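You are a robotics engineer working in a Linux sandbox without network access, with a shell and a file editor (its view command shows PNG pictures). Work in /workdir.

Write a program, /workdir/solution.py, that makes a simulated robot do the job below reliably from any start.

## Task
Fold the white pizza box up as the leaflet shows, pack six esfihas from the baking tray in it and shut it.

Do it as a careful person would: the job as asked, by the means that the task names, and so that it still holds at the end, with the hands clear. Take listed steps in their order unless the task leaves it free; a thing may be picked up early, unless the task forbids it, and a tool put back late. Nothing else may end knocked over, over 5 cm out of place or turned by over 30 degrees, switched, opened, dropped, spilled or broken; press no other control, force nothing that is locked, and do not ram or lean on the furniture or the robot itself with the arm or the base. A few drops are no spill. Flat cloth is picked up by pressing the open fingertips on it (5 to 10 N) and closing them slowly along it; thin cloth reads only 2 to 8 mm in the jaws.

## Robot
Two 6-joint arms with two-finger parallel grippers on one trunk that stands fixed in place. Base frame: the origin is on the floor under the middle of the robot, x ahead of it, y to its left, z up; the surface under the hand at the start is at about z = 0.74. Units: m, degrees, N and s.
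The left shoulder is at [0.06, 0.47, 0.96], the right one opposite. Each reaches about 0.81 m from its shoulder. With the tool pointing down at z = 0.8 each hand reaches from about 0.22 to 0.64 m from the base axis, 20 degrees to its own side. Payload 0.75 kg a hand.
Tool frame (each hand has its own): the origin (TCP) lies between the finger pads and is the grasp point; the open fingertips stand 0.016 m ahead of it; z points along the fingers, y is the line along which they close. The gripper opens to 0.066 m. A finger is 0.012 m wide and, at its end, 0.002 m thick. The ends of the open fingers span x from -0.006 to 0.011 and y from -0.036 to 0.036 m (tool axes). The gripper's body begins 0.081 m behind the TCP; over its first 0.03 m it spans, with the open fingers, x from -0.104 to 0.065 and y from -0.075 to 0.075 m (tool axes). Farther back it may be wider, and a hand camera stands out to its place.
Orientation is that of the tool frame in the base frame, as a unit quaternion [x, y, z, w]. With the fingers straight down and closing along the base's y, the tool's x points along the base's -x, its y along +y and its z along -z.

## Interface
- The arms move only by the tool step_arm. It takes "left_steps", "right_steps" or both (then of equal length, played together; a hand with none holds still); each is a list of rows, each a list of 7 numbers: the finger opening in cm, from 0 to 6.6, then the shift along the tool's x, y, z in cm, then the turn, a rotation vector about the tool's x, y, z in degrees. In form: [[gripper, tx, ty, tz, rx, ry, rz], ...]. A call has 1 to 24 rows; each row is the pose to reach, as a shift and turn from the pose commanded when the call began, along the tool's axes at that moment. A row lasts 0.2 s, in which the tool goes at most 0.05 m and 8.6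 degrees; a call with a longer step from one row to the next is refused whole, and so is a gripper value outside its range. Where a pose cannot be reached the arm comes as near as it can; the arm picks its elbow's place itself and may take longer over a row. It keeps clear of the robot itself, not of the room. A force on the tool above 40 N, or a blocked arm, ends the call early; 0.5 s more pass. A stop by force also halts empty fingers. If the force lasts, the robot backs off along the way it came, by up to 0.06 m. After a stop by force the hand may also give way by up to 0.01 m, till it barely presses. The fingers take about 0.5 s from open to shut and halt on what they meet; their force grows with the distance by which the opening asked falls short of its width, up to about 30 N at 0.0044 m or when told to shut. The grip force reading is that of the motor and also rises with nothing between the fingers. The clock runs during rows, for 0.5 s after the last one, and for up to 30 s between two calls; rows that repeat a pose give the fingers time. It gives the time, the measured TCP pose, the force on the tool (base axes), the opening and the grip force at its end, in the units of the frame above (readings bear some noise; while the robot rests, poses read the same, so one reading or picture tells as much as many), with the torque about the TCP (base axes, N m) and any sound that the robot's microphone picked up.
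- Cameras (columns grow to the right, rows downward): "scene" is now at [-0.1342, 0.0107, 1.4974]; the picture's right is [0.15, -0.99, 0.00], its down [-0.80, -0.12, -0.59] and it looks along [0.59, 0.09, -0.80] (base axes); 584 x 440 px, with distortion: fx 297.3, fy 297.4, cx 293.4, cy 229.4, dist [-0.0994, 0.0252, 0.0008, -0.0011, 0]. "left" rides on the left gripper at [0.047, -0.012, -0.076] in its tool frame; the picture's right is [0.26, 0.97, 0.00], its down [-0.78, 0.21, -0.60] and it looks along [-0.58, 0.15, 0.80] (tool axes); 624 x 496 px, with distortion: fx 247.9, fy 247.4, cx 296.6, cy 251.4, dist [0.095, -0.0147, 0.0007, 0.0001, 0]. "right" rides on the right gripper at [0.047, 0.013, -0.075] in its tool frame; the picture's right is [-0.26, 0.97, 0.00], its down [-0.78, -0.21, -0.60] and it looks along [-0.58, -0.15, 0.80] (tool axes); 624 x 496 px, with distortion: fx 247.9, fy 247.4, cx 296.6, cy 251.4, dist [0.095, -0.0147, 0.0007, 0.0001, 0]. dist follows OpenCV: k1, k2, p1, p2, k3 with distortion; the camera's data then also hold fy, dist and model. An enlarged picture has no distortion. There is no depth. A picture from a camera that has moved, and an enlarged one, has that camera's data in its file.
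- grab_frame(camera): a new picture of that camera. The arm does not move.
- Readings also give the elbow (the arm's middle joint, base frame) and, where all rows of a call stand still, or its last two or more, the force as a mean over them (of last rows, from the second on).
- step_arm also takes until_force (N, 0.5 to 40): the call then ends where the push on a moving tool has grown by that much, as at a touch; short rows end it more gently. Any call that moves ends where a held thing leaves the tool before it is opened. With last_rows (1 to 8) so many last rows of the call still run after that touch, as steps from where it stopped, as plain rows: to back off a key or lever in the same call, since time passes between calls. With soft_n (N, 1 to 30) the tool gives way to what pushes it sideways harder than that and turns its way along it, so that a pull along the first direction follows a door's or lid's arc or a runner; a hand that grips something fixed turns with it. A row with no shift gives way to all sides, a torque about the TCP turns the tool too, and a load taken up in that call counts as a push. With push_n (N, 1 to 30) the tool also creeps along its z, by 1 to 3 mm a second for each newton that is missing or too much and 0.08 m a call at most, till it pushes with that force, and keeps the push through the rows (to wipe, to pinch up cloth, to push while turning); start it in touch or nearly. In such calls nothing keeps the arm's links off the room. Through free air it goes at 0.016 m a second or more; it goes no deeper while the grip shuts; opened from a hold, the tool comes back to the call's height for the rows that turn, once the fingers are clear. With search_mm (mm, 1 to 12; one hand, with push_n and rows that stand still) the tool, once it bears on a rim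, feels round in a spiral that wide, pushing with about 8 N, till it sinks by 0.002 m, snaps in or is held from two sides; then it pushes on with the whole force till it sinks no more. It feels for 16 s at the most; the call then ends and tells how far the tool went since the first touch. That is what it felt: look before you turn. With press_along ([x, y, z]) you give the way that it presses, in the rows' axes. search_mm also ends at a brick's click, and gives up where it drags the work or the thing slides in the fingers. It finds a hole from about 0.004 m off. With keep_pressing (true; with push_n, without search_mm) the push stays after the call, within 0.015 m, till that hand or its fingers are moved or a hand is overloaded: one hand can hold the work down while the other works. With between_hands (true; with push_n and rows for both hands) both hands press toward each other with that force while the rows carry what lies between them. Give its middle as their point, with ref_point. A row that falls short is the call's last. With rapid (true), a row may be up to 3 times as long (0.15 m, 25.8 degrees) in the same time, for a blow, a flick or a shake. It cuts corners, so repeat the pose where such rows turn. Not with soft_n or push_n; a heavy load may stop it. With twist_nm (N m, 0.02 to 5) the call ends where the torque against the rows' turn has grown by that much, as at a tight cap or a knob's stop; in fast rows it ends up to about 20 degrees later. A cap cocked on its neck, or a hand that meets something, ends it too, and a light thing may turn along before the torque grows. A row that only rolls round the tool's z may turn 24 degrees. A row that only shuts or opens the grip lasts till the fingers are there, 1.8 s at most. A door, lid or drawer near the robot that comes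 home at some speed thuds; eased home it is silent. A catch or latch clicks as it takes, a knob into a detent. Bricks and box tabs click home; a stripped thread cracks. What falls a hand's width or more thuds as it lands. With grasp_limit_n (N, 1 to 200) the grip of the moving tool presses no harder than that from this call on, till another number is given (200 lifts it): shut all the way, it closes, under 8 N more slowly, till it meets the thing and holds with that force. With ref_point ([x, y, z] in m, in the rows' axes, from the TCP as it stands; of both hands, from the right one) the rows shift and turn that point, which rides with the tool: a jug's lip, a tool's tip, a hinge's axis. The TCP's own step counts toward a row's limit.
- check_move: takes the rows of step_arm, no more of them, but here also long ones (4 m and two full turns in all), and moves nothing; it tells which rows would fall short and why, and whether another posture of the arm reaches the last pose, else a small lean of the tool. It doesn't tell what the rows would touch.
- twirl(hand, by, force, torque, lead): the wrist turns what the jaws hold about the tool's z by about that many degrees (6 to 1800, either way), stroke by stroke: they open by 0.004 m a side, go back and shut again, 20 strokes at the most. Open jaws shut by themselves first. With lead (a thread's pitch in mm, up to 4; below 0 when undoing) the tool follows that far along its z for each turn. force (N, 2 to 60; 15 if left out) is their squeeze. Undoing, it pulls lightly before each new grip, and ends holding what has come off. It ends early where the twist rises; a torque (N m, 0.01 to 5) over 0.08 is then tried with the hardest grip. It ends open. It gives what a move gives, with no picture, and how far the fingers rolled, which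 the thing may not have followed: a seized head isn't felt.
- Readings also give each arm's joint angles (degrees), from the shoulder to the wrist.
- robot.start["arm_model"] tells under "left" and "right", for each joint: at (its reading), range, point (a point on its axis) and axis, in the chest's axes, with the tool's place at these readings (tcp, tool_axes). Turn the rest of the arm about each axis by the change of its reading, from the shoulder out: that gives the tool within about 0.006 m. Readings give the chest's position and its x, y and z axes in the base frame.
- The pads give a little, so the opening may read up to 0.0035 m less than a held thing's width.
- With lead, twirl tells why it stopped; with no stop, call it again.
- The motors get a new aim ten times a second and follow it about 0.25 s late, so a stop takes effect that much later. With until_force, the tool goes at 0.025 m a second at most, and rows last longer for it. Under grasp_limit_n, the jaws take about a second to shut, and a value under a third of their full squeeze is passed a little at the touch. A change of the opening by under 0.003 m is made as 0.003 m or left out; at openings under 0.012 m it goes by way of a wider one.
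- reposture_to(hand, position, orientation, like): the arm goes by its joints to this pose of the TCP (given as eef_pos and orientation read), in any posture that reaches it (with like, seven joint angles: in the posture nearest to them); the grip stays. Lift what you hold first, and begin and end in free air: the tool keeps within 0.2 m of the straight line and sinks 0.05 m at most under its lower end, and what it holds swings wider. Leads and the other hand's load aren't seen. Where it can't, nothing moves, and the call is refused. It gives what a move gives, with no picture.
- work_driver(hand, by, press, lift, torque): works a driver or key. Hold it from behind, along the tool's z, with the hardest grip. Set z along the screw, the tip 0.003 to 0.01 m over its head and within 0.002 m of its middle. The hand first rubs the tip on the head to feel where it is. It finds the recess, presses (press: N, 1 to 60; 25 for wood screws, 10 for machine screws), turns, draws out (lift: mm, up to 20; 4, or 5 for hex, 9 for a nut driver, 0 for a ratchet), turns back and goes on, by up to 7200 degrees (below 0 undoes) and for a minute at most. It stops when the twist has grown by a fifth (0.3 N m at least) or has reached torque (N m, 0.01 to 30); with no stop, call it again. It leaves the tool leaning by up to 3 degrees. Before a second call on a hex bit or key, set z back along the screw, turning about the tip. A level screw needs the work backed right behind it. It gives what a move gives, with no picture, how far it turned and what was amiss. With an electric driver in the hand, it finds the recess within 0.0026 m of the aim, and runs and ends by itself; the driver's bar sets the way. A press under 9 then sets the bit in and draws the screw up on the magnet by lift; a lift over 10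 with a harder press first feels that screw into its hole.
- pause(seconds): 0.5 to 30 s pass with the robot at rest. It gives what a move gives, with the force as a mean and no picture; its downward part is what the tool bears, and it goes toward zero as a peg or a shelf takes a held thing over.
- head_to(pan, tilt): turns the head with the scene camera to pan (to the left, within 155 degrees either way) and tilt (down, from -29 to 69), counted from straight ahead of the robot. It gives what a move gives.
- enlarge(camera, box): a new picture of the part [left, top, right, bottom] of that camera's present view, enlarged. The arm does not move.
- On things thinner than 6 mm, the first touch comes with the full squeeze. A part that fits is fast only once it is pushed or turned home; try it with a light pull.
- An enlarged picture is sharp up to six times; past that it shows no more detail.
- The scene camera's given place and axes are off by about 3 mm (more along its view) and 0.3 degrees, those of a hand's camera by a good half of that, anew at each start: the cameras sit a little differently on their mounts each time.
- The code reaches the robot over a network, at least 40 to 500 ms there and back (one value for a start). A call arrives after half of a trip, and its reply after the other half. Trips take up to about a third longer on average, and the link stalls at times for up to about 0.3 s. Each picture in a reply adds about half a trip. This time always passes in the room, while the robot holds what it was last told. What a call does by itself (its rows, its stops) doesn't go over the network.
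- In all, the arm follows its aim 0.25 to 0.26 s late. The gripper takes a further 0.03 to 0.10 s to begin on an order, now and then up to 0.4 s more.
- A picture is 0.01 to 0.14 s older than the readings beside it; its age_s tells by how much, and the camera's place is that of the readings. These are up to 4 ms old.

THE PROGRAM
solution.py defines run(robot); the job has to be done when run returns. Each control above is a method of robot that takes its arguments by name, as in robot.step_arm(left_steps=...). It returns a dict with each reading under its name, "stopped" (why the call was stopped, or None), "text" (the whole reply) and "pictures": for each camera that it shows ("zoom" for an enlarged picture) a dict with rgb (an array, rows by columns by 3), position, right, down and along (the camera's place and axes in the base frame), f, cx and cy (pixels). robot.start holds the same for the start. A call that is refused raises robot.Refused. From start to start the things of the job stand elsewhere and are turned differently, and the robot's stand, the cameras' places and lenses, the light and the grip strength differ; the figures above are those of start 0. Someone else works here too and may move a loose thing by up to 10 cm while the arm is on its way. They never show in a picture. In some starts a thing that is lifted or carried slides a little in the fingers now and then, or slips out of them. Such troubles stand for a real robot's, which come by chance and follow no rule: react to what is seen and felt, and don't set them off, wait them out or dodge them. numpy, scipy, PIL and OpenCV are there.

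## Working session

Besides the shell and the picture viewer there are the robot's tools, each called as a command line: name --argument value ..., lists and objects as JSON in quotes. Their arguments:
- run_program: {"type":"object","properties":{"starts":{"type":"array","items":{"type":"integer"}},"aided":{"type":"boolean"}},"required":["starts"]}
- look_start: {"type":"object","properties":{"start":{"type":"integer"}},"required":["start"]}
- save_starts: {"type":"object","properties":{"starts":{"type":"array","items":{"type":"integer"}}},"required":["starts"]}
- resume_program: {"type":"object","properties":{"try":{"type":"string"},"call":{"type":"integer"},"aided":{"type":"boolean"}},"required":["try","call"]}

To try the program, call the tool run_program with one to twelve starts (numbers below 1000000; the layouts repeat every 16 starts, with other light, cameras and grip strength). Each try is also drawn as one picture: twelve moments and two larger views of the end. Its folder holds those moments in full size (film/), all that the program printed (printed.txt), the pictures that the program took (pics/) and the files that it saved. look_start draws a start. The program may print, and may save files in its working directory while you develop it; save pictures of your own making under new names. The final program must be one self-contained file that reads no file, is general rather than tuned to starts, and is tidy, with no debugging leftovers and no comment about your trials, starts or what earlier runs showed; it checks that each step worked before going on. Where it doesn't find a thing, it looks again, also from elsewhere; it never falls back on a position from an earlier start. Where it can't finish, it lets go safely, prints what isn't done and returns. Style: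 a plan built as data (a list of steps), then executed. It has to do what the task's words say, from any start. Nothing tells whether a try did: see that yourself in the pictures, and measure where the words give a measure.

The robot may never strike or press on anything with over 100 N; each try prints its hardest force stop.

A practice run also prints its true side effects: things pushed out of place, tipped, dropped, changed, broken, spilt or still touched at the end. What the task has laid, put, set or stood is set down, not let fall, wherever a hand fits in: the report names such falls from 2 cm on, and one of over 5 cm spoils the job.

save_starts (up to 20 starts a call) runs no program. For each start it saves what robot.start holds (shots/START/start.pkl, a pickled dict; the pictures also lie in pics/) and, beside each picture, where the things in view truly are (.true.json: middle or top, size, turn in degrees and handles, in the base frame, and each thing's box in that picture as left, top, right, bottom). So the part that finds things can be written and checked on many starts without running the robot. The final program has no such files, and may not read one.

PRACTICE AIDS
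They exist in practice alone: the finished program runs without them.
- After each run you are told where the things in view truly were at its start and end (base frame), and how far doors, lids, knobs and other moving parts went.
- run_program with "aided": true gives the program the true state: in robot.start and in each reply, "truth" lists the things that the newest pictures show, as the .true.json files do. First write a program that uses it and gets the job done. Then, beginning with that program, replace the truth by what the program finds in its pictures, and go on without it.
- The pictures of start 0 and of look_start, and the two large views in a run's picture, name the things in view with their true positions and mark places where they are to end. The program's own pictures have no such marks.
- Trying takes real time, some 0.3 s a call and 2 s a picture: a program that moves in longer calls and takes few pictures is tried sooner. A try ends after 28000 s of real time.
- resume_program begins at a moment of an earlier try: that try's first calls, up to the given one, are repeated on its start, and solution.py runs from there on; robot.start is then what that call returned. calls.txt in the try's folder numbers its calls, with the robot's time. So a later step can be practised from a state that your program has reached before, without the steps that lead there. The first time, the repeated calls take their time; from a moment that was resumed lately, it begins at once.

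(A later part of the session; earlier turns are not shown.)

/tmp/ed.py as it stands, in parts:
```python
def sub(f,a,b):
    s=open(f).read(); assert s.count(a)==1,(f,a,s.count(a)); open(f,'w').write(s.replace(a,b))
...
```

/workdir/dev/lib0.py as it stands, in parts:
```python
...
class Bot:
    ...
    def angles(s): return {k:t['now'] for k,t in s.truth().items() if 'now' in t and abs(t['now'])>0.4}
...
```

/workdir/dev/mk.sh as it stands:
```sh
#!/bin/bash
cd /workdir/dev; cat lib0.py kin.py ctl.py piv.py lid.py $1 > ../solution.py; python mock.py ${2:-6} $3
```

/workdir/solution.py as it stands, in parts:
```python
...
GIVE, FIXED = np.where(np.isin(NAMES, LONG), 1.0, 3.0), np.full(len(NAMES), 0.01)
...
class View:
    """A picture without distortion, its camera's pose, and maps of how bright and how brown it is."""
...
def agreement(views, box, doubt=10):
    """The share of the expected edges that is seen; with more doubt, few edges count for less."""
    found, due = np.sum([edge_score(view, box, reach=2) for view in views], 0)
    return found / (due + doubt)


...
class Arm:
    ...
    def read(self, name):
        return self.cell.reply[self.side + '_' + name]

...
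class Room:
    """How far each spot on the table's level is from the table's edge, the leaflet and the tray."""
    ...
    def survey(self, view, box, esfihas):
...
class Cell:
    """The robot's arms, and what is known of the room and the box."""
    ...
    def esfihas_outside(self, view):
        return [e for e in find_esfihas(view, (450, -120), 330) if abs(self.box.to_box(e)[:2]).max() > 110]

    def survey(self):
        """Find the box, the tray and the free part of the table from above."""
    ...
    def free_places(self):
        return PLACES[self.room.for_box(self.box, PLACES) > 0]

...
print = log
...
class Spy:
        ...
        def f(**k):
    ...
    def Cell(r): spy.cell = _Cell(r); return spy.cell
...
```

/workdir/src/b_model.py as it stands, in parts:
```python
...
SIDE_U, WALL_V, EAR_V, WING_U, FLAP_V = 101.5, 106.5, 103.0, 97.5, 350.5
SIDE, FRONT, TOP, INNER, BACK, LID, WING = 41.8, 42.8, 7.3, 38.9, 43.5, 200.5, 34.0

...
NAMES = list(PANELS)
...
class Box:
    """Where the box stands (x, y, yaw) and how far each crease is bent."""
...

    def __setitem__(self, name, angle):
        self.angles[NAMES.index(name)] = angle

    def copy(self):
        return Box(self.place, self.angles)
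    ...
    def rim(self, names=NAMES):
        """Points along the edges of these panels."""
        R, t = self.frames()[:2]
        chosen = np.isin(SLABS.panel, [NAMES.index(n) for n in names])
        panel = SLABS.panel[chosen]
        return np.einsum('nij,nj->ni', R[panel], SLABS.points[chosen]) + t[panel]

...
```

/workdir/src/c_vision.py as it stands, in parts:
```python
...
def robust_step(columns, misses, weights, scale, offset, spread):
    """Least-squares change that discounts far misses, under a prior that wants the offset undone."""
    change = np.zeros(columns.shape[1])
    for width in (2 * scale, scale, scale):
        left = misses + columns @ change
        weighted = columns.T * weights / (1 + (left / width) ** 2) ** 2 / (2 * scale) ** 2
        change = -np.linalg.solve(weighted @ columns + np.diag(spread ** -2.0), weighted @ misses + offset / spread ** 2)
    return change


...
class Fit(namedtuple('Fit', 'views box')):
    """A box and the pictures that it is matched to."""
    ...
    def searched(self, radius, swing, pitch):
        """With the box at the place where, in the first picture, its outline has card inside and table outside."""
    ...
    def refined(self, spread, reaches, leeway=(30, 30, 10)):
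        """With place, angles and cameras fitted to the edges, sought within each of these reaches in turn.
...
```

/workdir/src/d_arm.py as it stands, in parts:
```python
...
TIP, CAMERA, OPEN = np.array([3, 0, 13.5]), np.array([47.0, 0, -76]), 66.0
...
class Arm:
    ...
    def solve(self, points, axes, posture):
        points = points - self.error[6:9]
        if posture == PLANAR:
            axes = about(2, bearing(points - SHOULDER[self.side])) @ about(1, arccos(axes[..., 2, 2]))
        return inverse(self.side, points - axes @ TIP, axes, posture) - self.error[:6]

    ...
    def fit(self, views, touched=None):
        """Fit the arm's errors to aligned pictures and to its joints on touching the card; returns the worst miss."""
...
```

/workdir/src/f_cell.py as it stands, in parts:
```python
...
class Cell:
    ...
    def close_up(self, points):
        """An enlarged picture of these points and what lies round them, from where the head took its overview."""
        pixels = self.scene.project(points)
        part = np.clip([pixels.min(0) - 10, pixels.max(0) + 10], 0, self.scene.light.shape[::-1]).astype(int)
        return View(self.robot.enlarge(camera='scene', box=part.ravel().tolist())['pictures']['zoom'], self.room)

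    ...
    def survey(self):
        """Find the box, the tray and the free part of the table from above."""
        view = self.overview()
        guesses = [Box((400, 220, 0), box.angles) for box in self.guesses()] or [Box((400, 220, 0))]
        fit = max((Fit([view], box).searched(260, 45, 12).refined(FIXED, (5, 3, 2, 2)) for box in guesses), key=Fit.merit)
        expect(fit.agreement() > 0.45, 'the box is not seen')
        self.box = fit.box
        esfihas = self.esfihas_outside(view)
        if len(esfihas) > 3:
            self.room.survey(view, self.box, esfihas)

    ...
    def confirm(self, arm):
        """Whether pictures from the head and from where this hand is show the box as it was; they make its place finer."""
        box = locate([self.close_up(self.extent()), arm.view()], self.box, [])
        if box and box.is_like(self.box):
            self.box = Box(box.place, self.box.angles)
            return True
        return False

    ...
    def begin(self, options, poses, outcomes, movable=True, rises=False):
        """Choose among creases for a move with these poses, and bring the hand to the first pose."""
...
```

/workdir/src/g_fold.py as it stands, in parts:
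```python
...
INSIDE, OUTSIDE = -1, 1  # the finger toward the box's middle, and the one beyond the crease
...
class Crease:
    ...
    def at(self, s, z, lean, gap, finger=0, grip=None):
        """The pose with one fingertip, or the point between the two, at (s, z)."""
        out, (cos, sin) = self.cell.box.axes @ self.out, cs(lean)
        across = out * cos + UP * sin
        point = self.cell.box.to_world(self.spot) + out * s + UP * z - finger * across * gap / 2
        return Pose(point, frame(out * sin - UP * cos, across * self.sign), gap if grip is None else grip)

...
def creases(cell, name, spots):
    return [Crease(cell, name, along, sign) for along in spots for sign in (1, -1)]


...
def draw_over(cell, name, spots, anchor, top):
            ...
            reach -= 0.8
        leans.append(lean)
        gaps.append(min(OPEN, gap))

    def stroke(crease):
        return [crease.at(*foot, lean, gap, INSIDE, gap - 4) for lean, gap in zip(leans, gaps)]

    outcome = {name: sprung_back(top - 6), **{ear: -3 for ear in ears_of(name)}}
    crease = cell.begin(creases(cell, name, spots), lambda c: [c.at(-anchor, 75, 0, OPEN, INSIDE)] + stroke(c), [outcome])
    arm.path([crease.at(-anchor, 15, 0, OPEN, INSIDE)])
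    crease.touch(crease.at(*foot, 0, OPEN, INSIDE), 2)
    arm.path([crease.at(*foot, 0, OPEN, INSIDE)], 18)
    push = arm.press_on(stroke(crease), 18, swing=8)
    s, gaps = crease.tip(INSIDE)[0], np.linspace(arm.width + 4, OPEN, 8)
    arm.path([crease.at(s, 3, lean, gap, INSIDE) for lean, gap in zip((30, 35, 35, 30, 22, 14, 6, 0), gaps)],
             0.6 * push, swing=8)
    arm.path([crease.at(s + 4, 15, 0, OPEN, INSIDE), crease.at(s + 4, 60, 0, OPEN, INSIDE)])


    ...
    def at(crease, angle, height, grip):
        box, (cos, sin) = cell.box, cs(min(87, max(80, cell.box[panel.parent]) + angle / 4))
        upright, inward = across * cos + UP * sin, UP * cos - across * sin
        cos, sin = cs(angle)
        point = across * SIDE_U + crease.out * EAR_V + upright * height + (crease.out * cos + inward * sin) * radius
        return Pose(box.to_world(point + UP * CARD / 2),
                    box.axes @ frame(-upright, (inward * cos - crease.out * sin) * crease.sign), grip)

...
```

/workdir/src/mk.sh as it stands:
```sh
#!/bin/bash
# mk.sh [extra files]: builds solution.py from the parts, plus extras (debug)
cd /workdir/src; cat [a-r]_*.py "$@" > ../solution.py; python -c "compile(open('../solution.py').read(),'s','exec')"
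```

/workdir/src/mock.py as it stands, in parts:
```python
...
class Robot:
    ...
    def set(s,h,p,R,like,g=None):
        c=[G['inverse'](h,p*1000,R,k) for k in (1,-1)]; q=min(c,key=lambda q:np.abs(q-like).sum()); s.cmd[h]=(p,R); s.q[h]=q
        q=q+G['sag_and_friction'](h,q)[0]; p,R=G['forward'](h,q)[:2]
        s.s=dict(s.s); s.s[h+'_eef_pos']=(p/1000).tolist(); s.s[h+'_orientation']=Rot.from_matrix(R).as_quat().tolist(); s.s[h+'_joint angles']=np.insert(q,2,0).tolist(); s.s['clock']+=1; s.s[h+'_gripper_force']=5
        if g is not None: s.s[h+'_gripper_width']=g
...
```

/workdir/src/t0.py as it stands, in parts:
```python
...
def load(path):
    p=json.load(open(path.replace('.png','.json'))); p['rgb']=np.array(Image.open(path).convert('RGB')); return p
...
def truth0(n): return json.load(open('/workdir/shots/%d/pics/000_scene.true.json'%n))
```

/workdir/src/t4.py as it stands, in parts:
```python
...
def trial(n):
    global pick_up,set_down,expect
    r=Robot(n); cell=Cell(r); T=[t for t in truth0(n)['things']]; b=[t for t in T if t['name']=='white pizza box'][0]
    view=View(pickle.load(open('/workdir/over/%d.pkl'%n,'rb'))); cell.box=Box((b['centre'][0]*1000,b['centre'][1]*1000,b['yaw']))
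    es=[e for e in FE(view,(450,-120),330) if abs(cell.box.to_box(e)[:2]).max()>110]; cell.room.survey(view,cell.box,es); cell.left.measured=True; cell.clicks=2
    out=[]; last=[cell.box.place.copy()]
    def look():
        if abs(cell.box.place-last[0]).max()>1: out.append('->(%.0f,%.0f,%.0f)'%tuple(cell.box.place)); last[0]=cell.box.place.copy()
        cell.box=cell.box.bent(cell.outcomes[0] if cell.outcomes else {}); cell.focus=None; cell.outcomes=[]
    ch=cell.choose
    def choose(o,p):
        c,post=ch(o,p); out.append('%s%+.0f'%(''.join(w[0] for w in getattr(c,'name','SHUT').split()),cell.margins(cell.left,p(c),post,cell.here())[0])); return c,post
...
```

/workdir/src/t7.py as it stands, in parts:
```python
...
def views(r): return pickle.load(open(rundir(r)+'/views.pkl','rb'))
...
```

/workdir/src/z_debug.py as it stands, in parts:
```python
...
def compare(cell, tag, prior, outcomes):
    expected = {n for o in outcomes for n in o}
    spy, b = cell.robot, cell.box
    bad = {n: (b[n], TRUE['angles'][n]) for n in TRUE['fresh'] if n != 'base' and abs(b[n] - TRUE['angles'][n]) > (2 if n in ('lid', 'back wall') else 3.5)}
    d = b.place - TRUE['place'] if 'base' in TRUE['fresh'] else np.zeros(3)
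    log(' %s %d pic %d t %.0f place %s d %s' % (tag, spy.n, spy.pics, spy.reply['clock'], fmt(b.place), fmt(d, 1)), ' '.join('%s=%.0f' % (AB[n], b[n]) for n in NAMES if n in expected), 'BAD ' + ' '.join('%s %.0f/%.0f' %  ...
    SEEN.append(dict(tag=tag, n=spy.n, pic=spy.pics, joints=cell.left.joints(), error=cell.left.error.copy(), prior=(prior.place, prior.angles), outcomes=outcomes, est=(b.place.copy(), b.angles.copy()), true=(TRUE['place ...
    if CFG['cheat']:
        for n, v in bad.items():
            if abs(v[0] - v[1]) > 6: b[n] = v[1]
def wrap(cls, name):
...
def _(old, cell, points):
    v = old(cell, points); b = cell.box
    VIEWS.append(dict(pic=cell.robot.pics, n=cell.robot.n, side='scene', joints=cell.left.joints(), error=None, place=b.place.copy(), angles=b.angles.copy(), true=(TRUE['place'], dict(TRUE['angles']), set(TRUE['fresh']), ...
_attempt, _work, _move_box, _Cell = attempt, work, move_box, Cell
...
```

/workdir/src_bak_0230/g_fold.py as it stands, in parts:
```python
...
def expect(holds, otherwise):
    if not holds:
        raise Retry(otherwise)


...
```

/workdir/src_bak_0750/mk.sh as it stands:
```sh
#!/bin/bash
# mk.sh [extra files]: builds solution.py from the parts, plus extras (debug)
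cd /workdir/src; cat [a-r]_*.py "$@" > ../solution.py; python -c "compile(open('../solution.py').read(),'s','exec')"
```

```bash
cd /workdir; cat src/t2.py src/t0.py; cat src/ev.py src/ev.sh; cat src/t7.py; ls runs | tail -12; ls runs/105_start0 | head -30; awk 'length>120 {print FILENAME": "FNR}' src/[a-r]_*.py; python -m pyflakes --version
```

```text
exec(open('/workdir/src/t0.py').read())
src=open('/workdir/src/mock.py').read().replace("G={}; exec(compile(open('/workdir/solution.py').read(),'/workdir/solution.py','exec'),G)","G=globals()").split("if __name__")[0]; exec(src)
import sys,glob,json,time,pickle
for f in sorted(glob.glob('/workdir/src/[a-r]_*.py')): exec(compile(open(f).read(),f,'exec'))
from PIL import Image
np.set_printoptions(suppress=True,precision=1,linewidth=200)
def load(path):
    p=json.load(open(path.replace('.png','.json'))); p['rgb']=np.array(Image.open(path).convert('RGB')); return p
def draw(view,box,k=1):
    im=cv2.resize(np.clip(view.rgb*220,0,255).astype(np.uint8),None,fx=k,fy=k,interpolation=cv2.INTER_CUBIC); e=expected_edges(view,box); _,st,hid=edge_evidence(view,e,1.5)
    for p,s,h in zip(e.pixels,st.max(1),hid): cv2.circle(im,tuple(np.round(((p+.5)*k-.5)*16).astype(int)),14,(0,255,0) if s>0.12 else (255,0,0) if h>.5 else (0,80,255),-1,cv2.LINE_AA,4)
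    return im
def montage(ims,c,path='/tmp/a.png'):
    h=max(i.shape[0] for i in ims); w=max(i.shape[1] for i in ims); W=np.zeros((h*-(-len(ims)//c),w*c,3),np.uint8)
    for i,m in enumerate(ims): W[i//c*h:i//c*h+m.shape[0],i%c*w:i%c*w+m.shape[1]]=m
    Image.fromarray(W).save(path)
def truth0(n): return json.load(open('/workdir/shots/%d/pics/000_scene.true.json'%n))
# offline evaluation of locate on recorded looks:  python ev.py RUN... 
exec(open('/workdir/src/t7.py').read())
import os
def setroom(r):
    f=sorted(glob.glob(rundir(r)+'/overview*.pkl'),key=lambda f:int(f.split('overview')[-1][:-4]))[0]
    CELL.room=Room(); pic=pickle.load(open(f,'rb')); v=View(pic,CELL.room); s=seen(r)[0]
    CELL.box=Fit([v],Box(s['prior'][0])).refined(FIXED,(8,5,3)).box; CELL.room.survey(v,CELL.box,CELL.esfihas_outside(v))
def cases(r):
    setroom(r); V={x['pic']:x for x in views(r)}; last=0; before={}; keys=set()
    for rec in seen(r):
        ps=[p for p in range(last+1,rec['pic']+1) if p in V]; last=rec['pic']
        old=before; before=rec['true'][1]
        if rec['tag']!='LOOK' or not ps or rec['true'][0] is None: continue
        ps=[p for p in ps if V[p]['side']!='right']; ps=ps[-(2 if rec['outcomes'] else 1)-any(V[p]['side']=='scene' for p in ps):]
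        key=(bool(rec['outcomes']),*np.round(V[ps[-1]]['joints']/4),*np.round(rec['true'][0]/3)) if ps else None
        if not ps or key in keys: continue
        keys.add(key); p=Box(*rec['prior']); rec=dict(rec)
        if CLEAN:
            p=p.bent({n:a for n,a in old.items() if abs(p[n]-a)>5})
            if not rec['outcomes'] and abs(p.place-rec['true'][0]).max()<20: p.place=rec['true'][0]+[2,-2,.5]
            rec['outcomes']=[{**{e:min(p[e],6) for e in EARS if PANELS[e].parent in o and o[PANELS[e].parent]==73},**o} for o in rec['outcomes']]
        rec['prior']=(p.place,p.angles)
        yield rec,[V[p] for p in ps]
CLEAN=int(os.environ.get('CLEAN',1))
def parts(f): return '%.0f/%.0f/%.0f'%(*f.tally().sum(1),sum(covered(v,f.box) for v in f.views))
def pin(vs,b): return Fit(vs,b).refined(FIXED,(12,8,5,3,2,2))
def slope_errs(b,rec):
    T=rec['true'][1]; F=rec['true'][2]; out=[]
    for n in NAMES[1:]:
        if n in F and n not in STRIP[1:] and abs(b[n]-T[n])>(3 if n in LONG else 6): out.append('%s %.0f/%.0f'%(AB[n],b[n],T[n]))
    if all(n in F for n in STRIP):
        t=sum(T[n] for n in STRIP)
        if abs(b[STRIP]-t)>7: out.append('slope %.0f/%.0f'%(b[STRIP],t))
        if abs(b['inner wall']-T['inner wall'])>14: out.append('iw %.0f/%.0f'%(b['inner wall'],T['inner wall']))
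    d=b.place-rec['true'][0]
    if 'base' in F and (abs(d)>[5.5,5.5,1.5]).any(): out.append('d %s'%d)
    return ' '.join(out)
if __name__=='__main__':
  for r in sys.argv[1:]:
    n=bad=0; T=0; A=[]
    for rec,recs in cases(r):
        vs=[get_view(r,x) for x in recs]; t=time.time(); prior=Box(*rec['prior'])
        outs=rec['outcomes']
        b=locate(vs,prior,outs); T+=time.time()-t; n+=1
        e=slope_errs(b,rec) if b else 'NONE'
        if b: f=Fit(vs,b).refined(FIXED,(8,5,3,2),(.1,.1,.05)); A.append(f.agreement())
        if e:
            bad+=1; t=pin(vs,tbox(rec))
            print(' ',r[4:],rec['pic'],','.join([AB[k] for k in (outs[0] if outs else [])][-3:]),'|',e,'| est',b and parts(f),'true',parts(t),b and 'gain %.0f'%(t.merit()-f.merit()))
    print(r,'looks',n,'bad',bad,'time %.0f'%T,'agreement',np.percentile(A,[0,10,50]).round(2).tolist())
cd /workdir/src; a=("$@"); h=$(( (${#a[@]}+1)/2 )); OMP_NUM_THREADS=1 python ev.py "${a[@]:0:h}" > /tmp/o1 2>&1 & OMP_NUM_THREADS=1 python ev.py "${a[@]:h}" > /tmp/o2 2>&1; wait; cat /tmp/o1 /tmp/o2 | cut -c1-170
exec(open('/workdir/src/t2.py').read())
def rundir(r): return sorted(glob.glob('/workdir/runs/%s*'%r))[0]
def pics(r): return [f for f in sorted(glob.glob(rundir(r)+'/pics/*.png'),key=lambda f:int(f.split('/')[-1].split('_')[0])) if '/000_' not in f][(1 if open(rundir(r)+'/log.txt').read(7)=='RESUMED' else 0):]
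CELL=Cell(Robot(0))
def get_view(r,rec,error=None):
    pic=load(pics(r)[rec['pic']-1])
    if rec['side']=='scene': return View(pic,CELL.room)
    arm=getattr(CELL,rec['side']); v=View(pic,CELL.room,1.5,lambda *st: arm.camera(rec['joints'],st,rec['error'] if error is None else error)); v.joints=rec['joints']; return v
def views(r): return pickle.load(open(rundir(r)+'/views.pkl','rb'))
def seen(r): return pickle.load(open(rundir(r)+'/seen.pkl','rb'))
AB = {n: ''.join(w[0] for w in n.split()) for n in NAMES}; AB.update({'far wing': 'fW', 'near wing': 'nW'})
def tbox(rec):
    b=Box(rec['est'][0],rec['est'][1]).bent(rec['true'][1]); b.place=rec['true'][0].copy(); return b
def errs(b,rec,tol=3.5):
    return ' '.join('%s %.0f/%.0f'%(AB[n],b[n],rec['true'][1][n]) for n in NAMES if n in rec['true'][2] and n!='base' and abs(b[n]-rec['true'][1][n])>(2 if n in('lid','back wall') else tol))
101_start1
102_start1
103_start1
104_start1
105_start0
105_start10
105_start14
105_start2
105_start3
105_start4
105_start7
105_start8
calls.txt
film
film.png
log.txt
overview174.pkl
overview4.pkl
overview621.pkl
overview636.pkl
overview651.pkl
overview666.pkl
overview681.pkl
pics
printed.txt
seen.pkl
solution.py
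views.pkl
src/c_vision.py: 150
src/f_cell.py: 56
src/f_cell.py: 149
src/g_fold.py: 202
python3.13: No module named pyflakes
```

```bash
cd /workdir/src; cat > /tmp/und.py <<'E'
import ast,builtins,sys
src=open(sys.argv[1]).read(); t=ast.parse(src)
defs=set(dir(builtins)); attrs=set()
for n in ast.walk(t):
    if isinstance(n,(ast.FunctionDef,ast.ClassDef)): defs.add(n.name); attrs.add(n.name)
    elif isinstance(n,ast.arg): defs.add(n.arg)
    elif isinstance(n,ast.Name) and isinstance(n.ctx,ast.Store): defs.add(n.id)
    elif isinstance(n,ast.alias): defs.add((n.asname or n.name).split('.')[0])
    elif isinstance(n,ast.ExceptHandler) and n.name: defs.add(n.name)
used={n.id for n in ast.walk(t) if isinstance(n,ast.Name) and isinstance(n.ctx,ast.Load)}
ua={n.attr for n in ast.walk(t) if isinstance(n,ast.Attribute)}
print('undefined',used-defs)
top=set()
for n in t.body:
    for m in ast.walk(n) if isinstance(n,(ast.Assign,ast.Import,ast.ImportFrom)) else []:
        if isinstance(m,ast.Name) and isinstance(m.ctx,ast.Store): top.add(m.id)
        if isinstance(m,ast.alias): top.add(m.asname or m.name)
print('unused',{a for a in attrs|top if a not in used|ua})
E
./mk.sh; python /tmp/und.py ../solution.py
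sed -i "s/view=View(pickle.load(open('\/workdir\/over\/%d.pkl'%n,'rb')))/view=View(pickle.load(open('\/workdir\/over\/%d.pkl'%n,'rb')),cell.room)/" t4.py
cat > t8.py <<'E'
exec(open('/workdir/src/t2.py').read())
for n in range(16):
    cell=Cell(Robot(n)); b=[t for t in truth0(n)['things'] if t['name']=='white pizza box'][0]
    pic=pickle.load(open('/workdir/over/%d.pkl'%n,'rb')); cell.overview=lambda: View(pic,cell.room); t=time.time()
    try: cell.survey()
    except Retry as e: print(n,e); continue
    t=time.time()-t
    v=View(pic,Room()); f=Fit([v],cell.box).refined(FIXED,(5,3,2))
    print(n,cell.box.place-[b['centre'][0]*1000,b['centre'][1]*1000,b['yaw']],'%.2f %.2f'%(f.agreement(),Fit([View(pic,cell.room)],f.box).agreement()),f.views[0].shift,len(cell.esfihas_outside(v)),'%.1fs'%t, len(cell.free_places()))
E
python t8.py
```

```text
undefined set()
unused {'__getitem__', '__init__', '__setitem__', 'run', 'LID'}
0 [-2.5  2.3 -0.4] 0.92 0.94 [-0.   0.  -7.6] 6 1.5s 4605
1 [-0.3 -4.6 -0. ] 0.95 0.95 [ 0.   0.  -9.5] 6 1.8s 3326
2 [-3.7  2.8 -0.6] 0.94 0.94 [  0.    0.  -10.1] 6 1.5s 3301
3 [-0.8 -6.4  0.2] 0.88 0.95 [ 0.   0.  -7.2] 6 1.4s 2457
4 [-3.2 -0.6  0.1] 0.95 0.96 [ 0.   0.  -3.8] 6 1.4s 2238
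5 [-7.8  0.1  0.1] 0.97 0.94 [  0.   -0.  -14.9] 6 1.4s 6086
6 [-0.1  9.3  0.2] 0.97 0.96 [ 0.   0.  -2.2] 6 1.4s 3048
7 [-3.9 -2.  -0.1] 0.96 0.96 [ 0.  0. -6.] 6 1.3s 2273
8 [-7.8 -2.7  0.3] 0.96 0.95 [ 0.   0.  -8.4] 6 1.3s 5985
9 [-0.1 -3.8  0.2] 0.94 0.94 [ 0.   0.  -5.7] 6 1.4s 2810
10 [-0.4 -6.8  0.7] 0.96 0.96 [ 0.  -0.  -5.9] 6 1.6s 4384
11 [-2.7 -3.7 -0.4] 0.96 0.95 [-0.   0.  -7.2] 6 1.5s 2242
12 [-10.1  -3.8  -0.2] 0.96 0.96 [  0.    0.  -10.6] 6 1.5s 5820
13 [-7.7 -1.  -0.2] 0.96 0.95 [  0.   -0.  -10.9] 6 1.6s 3493
14 [-8.8 -5.3  0.7] 0.96 0.95 [ -0.    0.  -11.7] 6 1.5s 5218
15 [ 2.2 -0.6 -0.3] 0.96 0.95 [ 0.  -0.  -6.2] 6 1.4s 6774
```

```bash
cd /workdir/src; cat /tmp/ed.py; cat > /tmp/e1.py <<'E'
exec(open('/tmp/ed.py').read())
sub('b_model.py',"SIDE, FRONT, TOP, INNER, BACK, LID, WING = 41.8, 42.8, 7.3, 38.9, 43.5, 200.5, 34.0","SIDE, FRONT, TOP, INNER, BACK, WING = 41.8, 42.8, 7.3, 38.9, 43.5, 34.0")
sub('b_model.py',"""    def __setitem__(self, name, angle):
        self.angles[NAMES.index(name)] = angle

""","")
sub('z_debug.py',"b[n] = v[1]","b.angles[NAMES.index(n)] = v[1]")
sub('c_vision.py',"""        change = -np.linalg.solve(weighted @ columns + np.diag(spread ** -2.0), weighted @ misses + offset / spread ** 2)
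""","""        change = -np.linalg.solve(weighted @ columns + np.diag(spread ** -2.0),
                                  weighted @ misses + offset / spread ** 2)
""")
sub('f_cell.py',"""        fit = max((Fit([view], box).searched(260, 45, 12).refined(FIXED, (5, 3, 2, 2)) for box in guesses), key=Fit.merit)
        expect(fit.agreement() > 0.45, 'the box is not seen')
        self.box = fit.box
""","""        fit = max((Fit([view], box).searched(260, 45, 12).refined(FIXED, (5, 3, 2)) for box in guesses), key=Fit.merit)
        expect(fit.agreement() > 0.45, 'the box is not seen')
        self.box = Fit([self.close_up(fit.box.rim())], fit.box).refined(FIXED, (12, 8, 5, 3, 2)).box
""")
sub('f_cell.py','''"""Whether pictures from the head and from where this hand is show the box as it was; they make its place finer."""''','''"""Whether the head and this hand, from where it is, see the box as it was; they make its place finer."""''')
sub('g_fold.py',"""    crease = cell.begin(creases(cell, name, spots), lambda c: [c.at(-anchor, 75, 0, OPEN, INSIDE)] + stroke(c), [outcome])
""","""    crease = cell.begin(creases(cell, name, spots), lambda c: [c.at(-anchor, 75, 0, OPEN, INSIDE)] + stroke(c),
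                        [outcome])
""")
sub('z_debug.py',"""    v = old(cell, points); b = cell.box
""","""    v = old(cell, points); b = cell.box or Box((0, 0, 0))
""")
E
python /tmp/e1.py; awk 'length>120 {print FILENAME": "FNR}' [a-r]_*.py; ./mk.sh z_debug.py; cat cfg.py
```

```text
def sub(f,a,b):
    s=open(f).read(); assert s.count(a)==1,(f,a,s.count(a)); open(f,'w').write(s.replace(a,b))
def between(f,a,b,new):
    s=open(f).read(); i=s.index(a); j=s.index(b,i) if b else len(s); open(f,'w').write(s[:i]+new+s[j:])
CFG['cheat']=False
```

run_program --starts '[0,4,8,10]' --aided true

```text
start 0: the program ran to its end; ended at 2123 s after 1198 calls; force stops 1, the hardest at 40 N; side effects: none; picture: runs/106_start0/film.png
truly, at the start (base frame, m): white pizza box middle [0.394, 0.101, 0.741], turned 17.0 degrees; esfiha middle [0.389, -0.18, 0.753], turned -81.0 degrees; white pizza box inside top [0.394, 0.102, 0.743], turned 17.0 degrees; esfiha middle [0.47, -0.167, 0.753], turned 19.0 degrees; esfiha middle [0.401, -0.261, 0.753], turned -31.0 degrees; esfiha middle [0.563, -0.236, 0.753], turned 169.0 degrees; esfiha middle [0.551, -0.155, 0.753], turned 119.0 degrees; esfiha middle [0.482, -0.248, 0.753], turned 69.0 degrees; white pizza box left side middle [0.276, 0.065, 0.741], turned to 0.0 degrees (shut 90.0, open 0.0); white pizza box front wall middle [0.431, -0.022, 0.741], turned to -0.0 degrees (shut 90.0, open 0.0); white pizza box left front ear middle [0.314, -0.059, 0.741], turned to 0.0 degrees (shut 90.0, open 0.0); baking tray middle [0.476, -0.208, 0.744], turned -81.0 degrees; white pizza box wall top middle [0.438, -0.046, 0.741], turned to 0.0 degrees (shut 90.0, open 0.0); white pizza box inner wall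 middle [0.445, -0.069, 0.741], turned to 0.0 degrees (shut 90.0, open 0.0); white pizza box back wall middle [0.357, 0.224, 0.741], turned to -0.0 degrees (shut 90.0, open 0.0); white pizza box right side middle [0.512, 0.136, 0.741], turned to 0.0 degrees (shut 90.0, open 0.0)
truly, at the end (base frame, m): white pizza box middle [0.369, 0.054, 0.741], turned -29.0 degrees; esfiha middle [0.427, 0.091, 0.752], turned 130.0 degrees; white pizza box inside top [0.37, 0.055, 0.743], turned -29.0 degrees; esfiha middle [0.36, 0.129, 0.752], turned 32.0 degrees; esfiha middle [0.412, 0.033, 0.752], turned -81.0 degrees; esfiha middle [0.339, 0.064, 0.752], turned -175.0 degrees; esfiha middle [0.373, -0.017, 0.752], turned 82.0 degrees; esfiha middle [0.301, 0.022, 0.752], turned -13.0 degrees; white pizza box left lid wing middle [0.332, 0.187, 0.876], turned to 91.4 degrees (shut 90.0, open 0.0); white pizza box lid flap middle [0.408, 0.125, 0.976], turned to 77.8 degrees (shut 90.0, open 0.0)
truly, parts that move: white pizza box left side turns from 90 (shut) to 0 (open) degrees: 0 at the start, -0.1 to 147.6 on the way, 89.8 at the end; white pizza box front wall turns from 90 (shut) to 0 (open) degrees: -0 at the start, -0.1 to 94.5 on the way, 89.4 at the end; white pizza box left front ear turns from 90 (shut) to 0 (open) degrees: 0 at the start, -25.1 to 147.2 on the way, 89.5 at the end; white pizza box wall top turns from 90 (shut) to 0 (open) degrees: 0 at the start, 0 to 97.6 on the way, 94.1 at the end; white pizza box inner wall turns from 90 (shut) to 0 (open) degrees: 0 at the start, 0 to 109.8 on the way, 85 at the end; white pizza box back wall turns from 90 (shut) to 0 (open) degrees: -0 at the start, -0.6 to 90.8 on the way, 52.1 at the end; white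 pizza box right side turns from 90 (shut) to 0 (open) degrees: 0 at the start, -0.1 to 141.3 on the way, 90.8 at the end; white pizza box left back ear turns from 90 (shut) to 0 (open) degrees: 0 at the start, -26 to 156.3 on the way, 86.7 at the end
done calls 1195 real 1915 ns=90 fw=89 nfe=90 wt=94 iw=85 bw=52 fs=91 nbe=87 f=78 fW=94 l=48 fbe=88 nW=91 ffe=90

start 4: the program ran to its end; ended at 2106 s after 1191 calls; force stops 3, the hardest at 40 N; side effects: none; picture: runs/106_start4/film.png
truly, at the start (base frame, m): white pizza box middle [0.323, 0.258, 0.741], turned 1.0 degrees; esfiha middle [0.312, -0.054, 0.753], turned -141.0 degrees; white pizza box inside top [0.323, 0.26, 0.743], turned 1.0 degrees; esfiha middle [0.281, -0.215, 0.753], turned 59.0 degrees; esfiha middle [0.361, -0.231, 0.753], turned 9.0 degrees; esfiha middle [0.393, -0.07, 0.753], turned 169.0 degrees; esfiha middle [0.377, -0.15, 0.753], turned -91.0 degrees; esfiha middle [0.297, -0.134, 0.753], turned -41.0 degrees; baking tray middle [0.337, -0.142, 0.744], turned 169.0 degrees; white pizza box front wall middle [0.325, 0.13, 0.741], turned to -0.0 degrees (shut 90.0, open 0.0); white pizza box wall top middle [0.325, 0.105, 0.741], turned to 0.0 degrees (shut 90.0, open 0.0); white pizza box inner wall middle [0.325, 0.08, 0.741], turned to 0.0 degrees (shut 90.0, open 0.0); white pizza box right front ear middle [0.448, 0.129, 0.741], turned to 0.0 degrees (shut 90.0, open 0.0); white pizza box left side middle [0.2, 0.256, 0.741], turned to 0.0 degrees (shut 90.0, open 0.0); white pizza box right side middle [0.446, 0.26, 0.741], turned to 0.0 degrees (shut 90.0, open 0.0); white pizza box back wall middle [0.321, 0.386, 0.741], turned to -0.0 degrees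 (shut 90.0, open 0.0)
truly, at the end (base frame, m): white pizza box middle [0.369, 0.161, 0.741], turned -21.0 degrees; esfiha middle [0.423, 0.212, 0.752], turned -178.0 degrees; white pizza box inside top [0.369, 0.162, 0.743], turned -21.0 degrees; esfiha middle [0.348, 0.235, 0.752], turned 126.0 degrees; esfiha middle [0.413, 0.149, 0.752], turned -74.0 degrees; esfiha middle [0.336, 0.173, 0.752], turned -85.0 degrees; esfiha middle [0.379, 0.089, 0.752], turned 61.0 degrees; esfiha middle [0.303, 0.114, 0.752], turned 27.0 degrees; white pizza box lid flap middle [0.396, 0.23, 0.978], turned to 65.4 degrees (shut 90.0, open 0.0); white pizza box left lid wing middle [0.313, 0.284, 0.875], turned to 92.4 degrees (shut 90.0, open 0.0); white pizza box lid middle [0.409, 0.265, 0.875], turned to 49.0 degrees (shut 90.0, open 0.0); white pizza box right lid wing middle [0.494, 0.214, 0.875], turned to 90.1 degrees (shut 90.0, open 0.0); white pizza box left back ear middle [0.335, 0.286, 0.763], turned to 86.7 degrees (shut 90.0, open 0.0)
truly, parts that move: white pizza box front wall turns from 90 (shut) to 0 (open) degrees: -0 at the start, -0 to 94.2 on the way, 89.4 at the end; white pizza box wall top turns from 90 (shut) to 0 (open) degrees: 0 at the start, -0.1 to 97.4 on the way, 94.9 at the end; white pizza box inner wall turns from 90 (shut) to 0 (open) degrees: 0 at the start, -0.1 to 109.5 on the way, 84.1 at the end; white pizza box right front ear turns from 90 (shut) to 0 (open) degrees: 0 at the start, -22.7 to 141.2 on the way, 89.6 at the end; white pizza box left side turns from 90 (shut) to 0 (open) degrees: 0 at the start, -0.1 to 146.8 on the way, 89.8 at the end; white pizza box right side turns from 90 (shut) to 0 (open) degrees: 0 at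 the start, -0.1 to 146.5 on the way, 91.3 at the end; white pizza box back wall turns from 90 (shut) to 0 (open) degrees: -0 at the start, -0.1 to 90.7 on the way, 52.7 at the end; white pizza box left back ear turns from 90 (shut) to 0 (open) degrees: 0 at the start, -22.7 to 155.3 on the way, 86.7 at the end
done calls 1187 real 1939 fw=89 wt=95 iw=84 ffe=90 ns=90 fs=91 bw=53 nbe=87 l=49 fW=90 f=65 nW=92 fbe=88 nfe=90

start 8: the program ran to its end; ended at 1862 s after 1063 calls; force stops 0; side effects: none; picture: runs/106_start8/film.png
truly, at the start (base frame, m): white pizza box middle [0.404, 0.293, 0.741], turned 18.0 degrees; esfiha middle [0.492, -0.043, 0.753], turned 133.0 degrees; white pizza box inside top [0.403, 0.294, 0.743], turned 18.0 degrees; esfiha middle [0.524, -0.119, 0.753], turned -177.0 degrees; esfiha middle [0.448, -0.151, 0.753], turned 83.0 degrees; esfiha middle [0.341, -0.107, 0.753], turned -67.0 degrees; esfiha middle [0.417, -0.075, 0.753], turned 33.0 degrees; esfiha middle [0.373, -0.182, 0.753], turned -17.0 degrees; white pizza box left front ear middle [0.328, 0.13, 0.741], turned to 0.0 degrees (shut 90.0, open 0.0); white pizza box front wall middle [0.444, 0.171, 0.741], turned to -0.0 degrees (shut 90.0, open 0.0); white pizza box left side middle [0.287, 0.254, 0.741], turned to 0.0 degrees (shut 90.0, open 0.0); white pizza box wall top middle [0.452, 0.147, 0.741], turned to 0.0 degrees (shut 90.0, open 0.0); white pizza box inner wall middle [0.46, 0.124, 0.741], turned to 0.0 degrees (shut 90.0, open 0.0); white pizza box right front ear middle [0.562, 0.208, 0.741], turned to 0.0 degrees (shut 90.0, open 0.0); white pizza box right side middle [0.521, 0.332, 0.741], turned to 0.0 degrees (shut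 90.0, open 0.0); white pizza box left back ear middle [0.247, 0.375, 0.741], turned to 0.0 degrees (shut 90.0, open 0.0)
truly, at the end (base frame, m): white pizza box middle [0.36, 0.161, 0.741], turned -15.0 degrees; esfiha middle [0.409, 0.218, 0.752], turned -6.0 degrees; white pizza box inside top [0.361, 0.162, 0.743], turned -15.0 degrees; esfiha middle [0.336, 0.241, 0.752], turned -97.0 degrees; esfiha middle [0.404, 0.157, 0.752], turned 144.0 degrees; esfiha middle [0.33, 0.174, 0.752], turned -153.0 degrees; esfiha middle [0.374, 0.092, 0.752], turned 104.0 degrees; esfiha middle [0.301, 0.113, 0.752], turned 9.0 degrees
truly, parts that move: white pizza box left front ear turns from 90 (shut) to 0 (open) degrees: 0 at the start, -18.3 to 146.9 on the way, 89.5 at the end; white pizza box front wall turns from 90 (shut) to 0 (open) degrees: -0 at the start, -0.1 to 95.7 on the way, 89.3 at the end; white pizza box left side turns from 90 (shut) to 0 (open) degrees: 0 at the start, -0.1 to 145 on the way, 89.5 at the end; white pizza box wall top turns from 90 (shut) to 0 (open) degrees: 0 at the start, 0 to 98 on the way, 91.3 at the end; white pizza box inner wall turns from 90 (shut) to 0 (open) degrees: 0 at the start, 0 to 110 on the way, 87.8 at the end; white pizza box right front ear turns from 90 (shut) to 0 (open) degrees: 0 at the start, -6 to 142 on the way, 89.6 at the end; white pizza box right side turns from 90 (shut) to 0 (open) degrees: 0 at the start, -0.1 to 138.3 on the way, 90.4 at the end; white pizza box left back ear turns from 90 (shut) to 0 (open) degrees: 0 at the start, -17.6 to 156 on the way, 82.4 at the end
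done calls 1060 real 1678 nfe=90 fw=89 ns=90 wt=91 iw=88 ffe=90 fs=90 nbe=82 l=95 fW=91 f=85 bw=91 nW=93 fbe=85

start 10: the program ran to its end; ended at 2175 s after 1384 calls; force stops 0; side effects: none; picture: runs/106_start10/film.png
truly, at the start (base frame, m): white pizza box middle [0.441, 0.245, 0.741], turned 13.0 degrees; esfiha middle [0.54, -0.136, 0.753], turned -135.0 degrees; white pizza box inside top [0.441, 0.246, 0.743], turned 13.0 degrees; esfiha middle [0.431, -0.175, 0.753], turned 75.0 degrees; esfiha middle [0.47, -0.284, 0.753], turned 25.0 degrees; esfiha middle [0.396, -0.249, 0.753], turned -25.0 degrees; esfiha middle [0.505, -0.21, 0.753], turned 125.0 degrees; esfiha middle [0.466, -0.101, 0.753], turned 175.0 degrees; white pizza box left front ear middle [0.352, 0.089, 0.741], turned to 0.0 degrees (shut 90.0, open 0.0); white pizza box left side middle [0.321, 0.216, 0.741], turned to 0.0 degrees (shut 90.0, open 0.0); baking tray middle [0.468, -0.192, 0.744], turned -25.0 degrees; white pizza box front wall middle [0.471, 0.12, 0.741], turned to -0.0 degrees (shut 90.0, open 0.0); white pizza box wall top middle [0.477, 0.096, 0.741], turned to 0.0 degrees (shut 90.0, open 0.0); white pizza box inner wall middle [0.482, 0.072, 0.741], turned to 0.0 degrees (shut 90.0, open 0.0); white pizza box left back ear middle [0.292, 0.34, 0.741], turned to 0.0 degrees (shut 90.0, open 0.0); white pizza box right front ear middle [0.591, 0.146, 0.741], turned to 0.0 degrees (shut 90.0, open 0.0)
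truly, at the end (base frame, m): white pizza box middle [0.385, 0.136, 0.741], turned -27.0 degrees; esfiha middle [0.444, 0.178, 0.752], turned -178.0 degrees; white pizza box inside top [0.386, 0.137, 0.743], turned -27.0 degrees; esfiha middle [0.372, 0.213, 0.752], turned -118.0 degrees; esfiha middle [0.427, 0.11, 0.752], turned 87.0 degrees; esfiha middle [0.354, 0.149, 0.752], turned 153.0 degrees; esfiha middle [0.386, 0.059, 0.752], turned -7.0 degrees; esfiha middle [0.313, 0.095, 0.752], turned 59.0 degrees; white pizza box left lid wing middle [0.341, 0.264, 0.875], turned to 90.5 degrees (shut 90.0, open 0.0); white pizza box lid flap middle [0.419, 0.202, 0.978], turned to 64.8 degrees (shut 90.0, open 0.0); white pizza box lid middle [0.436, 0.236, 0.875], turned to 49.1 degrees (shut 90.0, open 0.0)
truly, parts that move: white pizza box left front ear turns from 90 (shut) to 0 (open) degrees: 0 at the start, -24.1 to 147.7 on the way, 89.6 at the end; white pizza box left side turns from 90 (shut) to 0 (open) degrees: 0 at the start, -0.1 to 147.2 on the way, 90.9 at the end; white pizza box front wall turns from 90 (shut) to 0 (open) degrees: -0 at the start, -0.4 to 96 on the way, 89.4 at the end; white pizza box wall top turns from 90 (shut) to 0 (open) degrees: 0 at the start, -0.2 to 97.9 on the way, 94.9 at the end; white pizza box inner wall turns from 90 (shut) to 0 (open) degrees: 0 at the start, 0 to 109 on the way, 84.1 at the end; white pizza box left back ear turns from 90 (shut) to 0 (open) degrees: 0 at the start, -23.4 to 155.9 on the way, 87.6 at the end; white pizza box right front ear turns from 90 (shut) to 0 (open) degrees: 0 at the start, -10.6 to 142.9 on the way, 89.5 at the end; white pizza box lid flap turns from 90 (shut) to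 0 (open) degrees: 0 at the start, 0 to 110.1 on the way, 64.8 at the end
done calls 1382 real 2068 nfe=90 ns=91 fw=89 wt=95 iw=84 nbe=88 ffe=90 f=65 l=49 nW=90 fW=90 bw=53 fbe=87 fs=90
```

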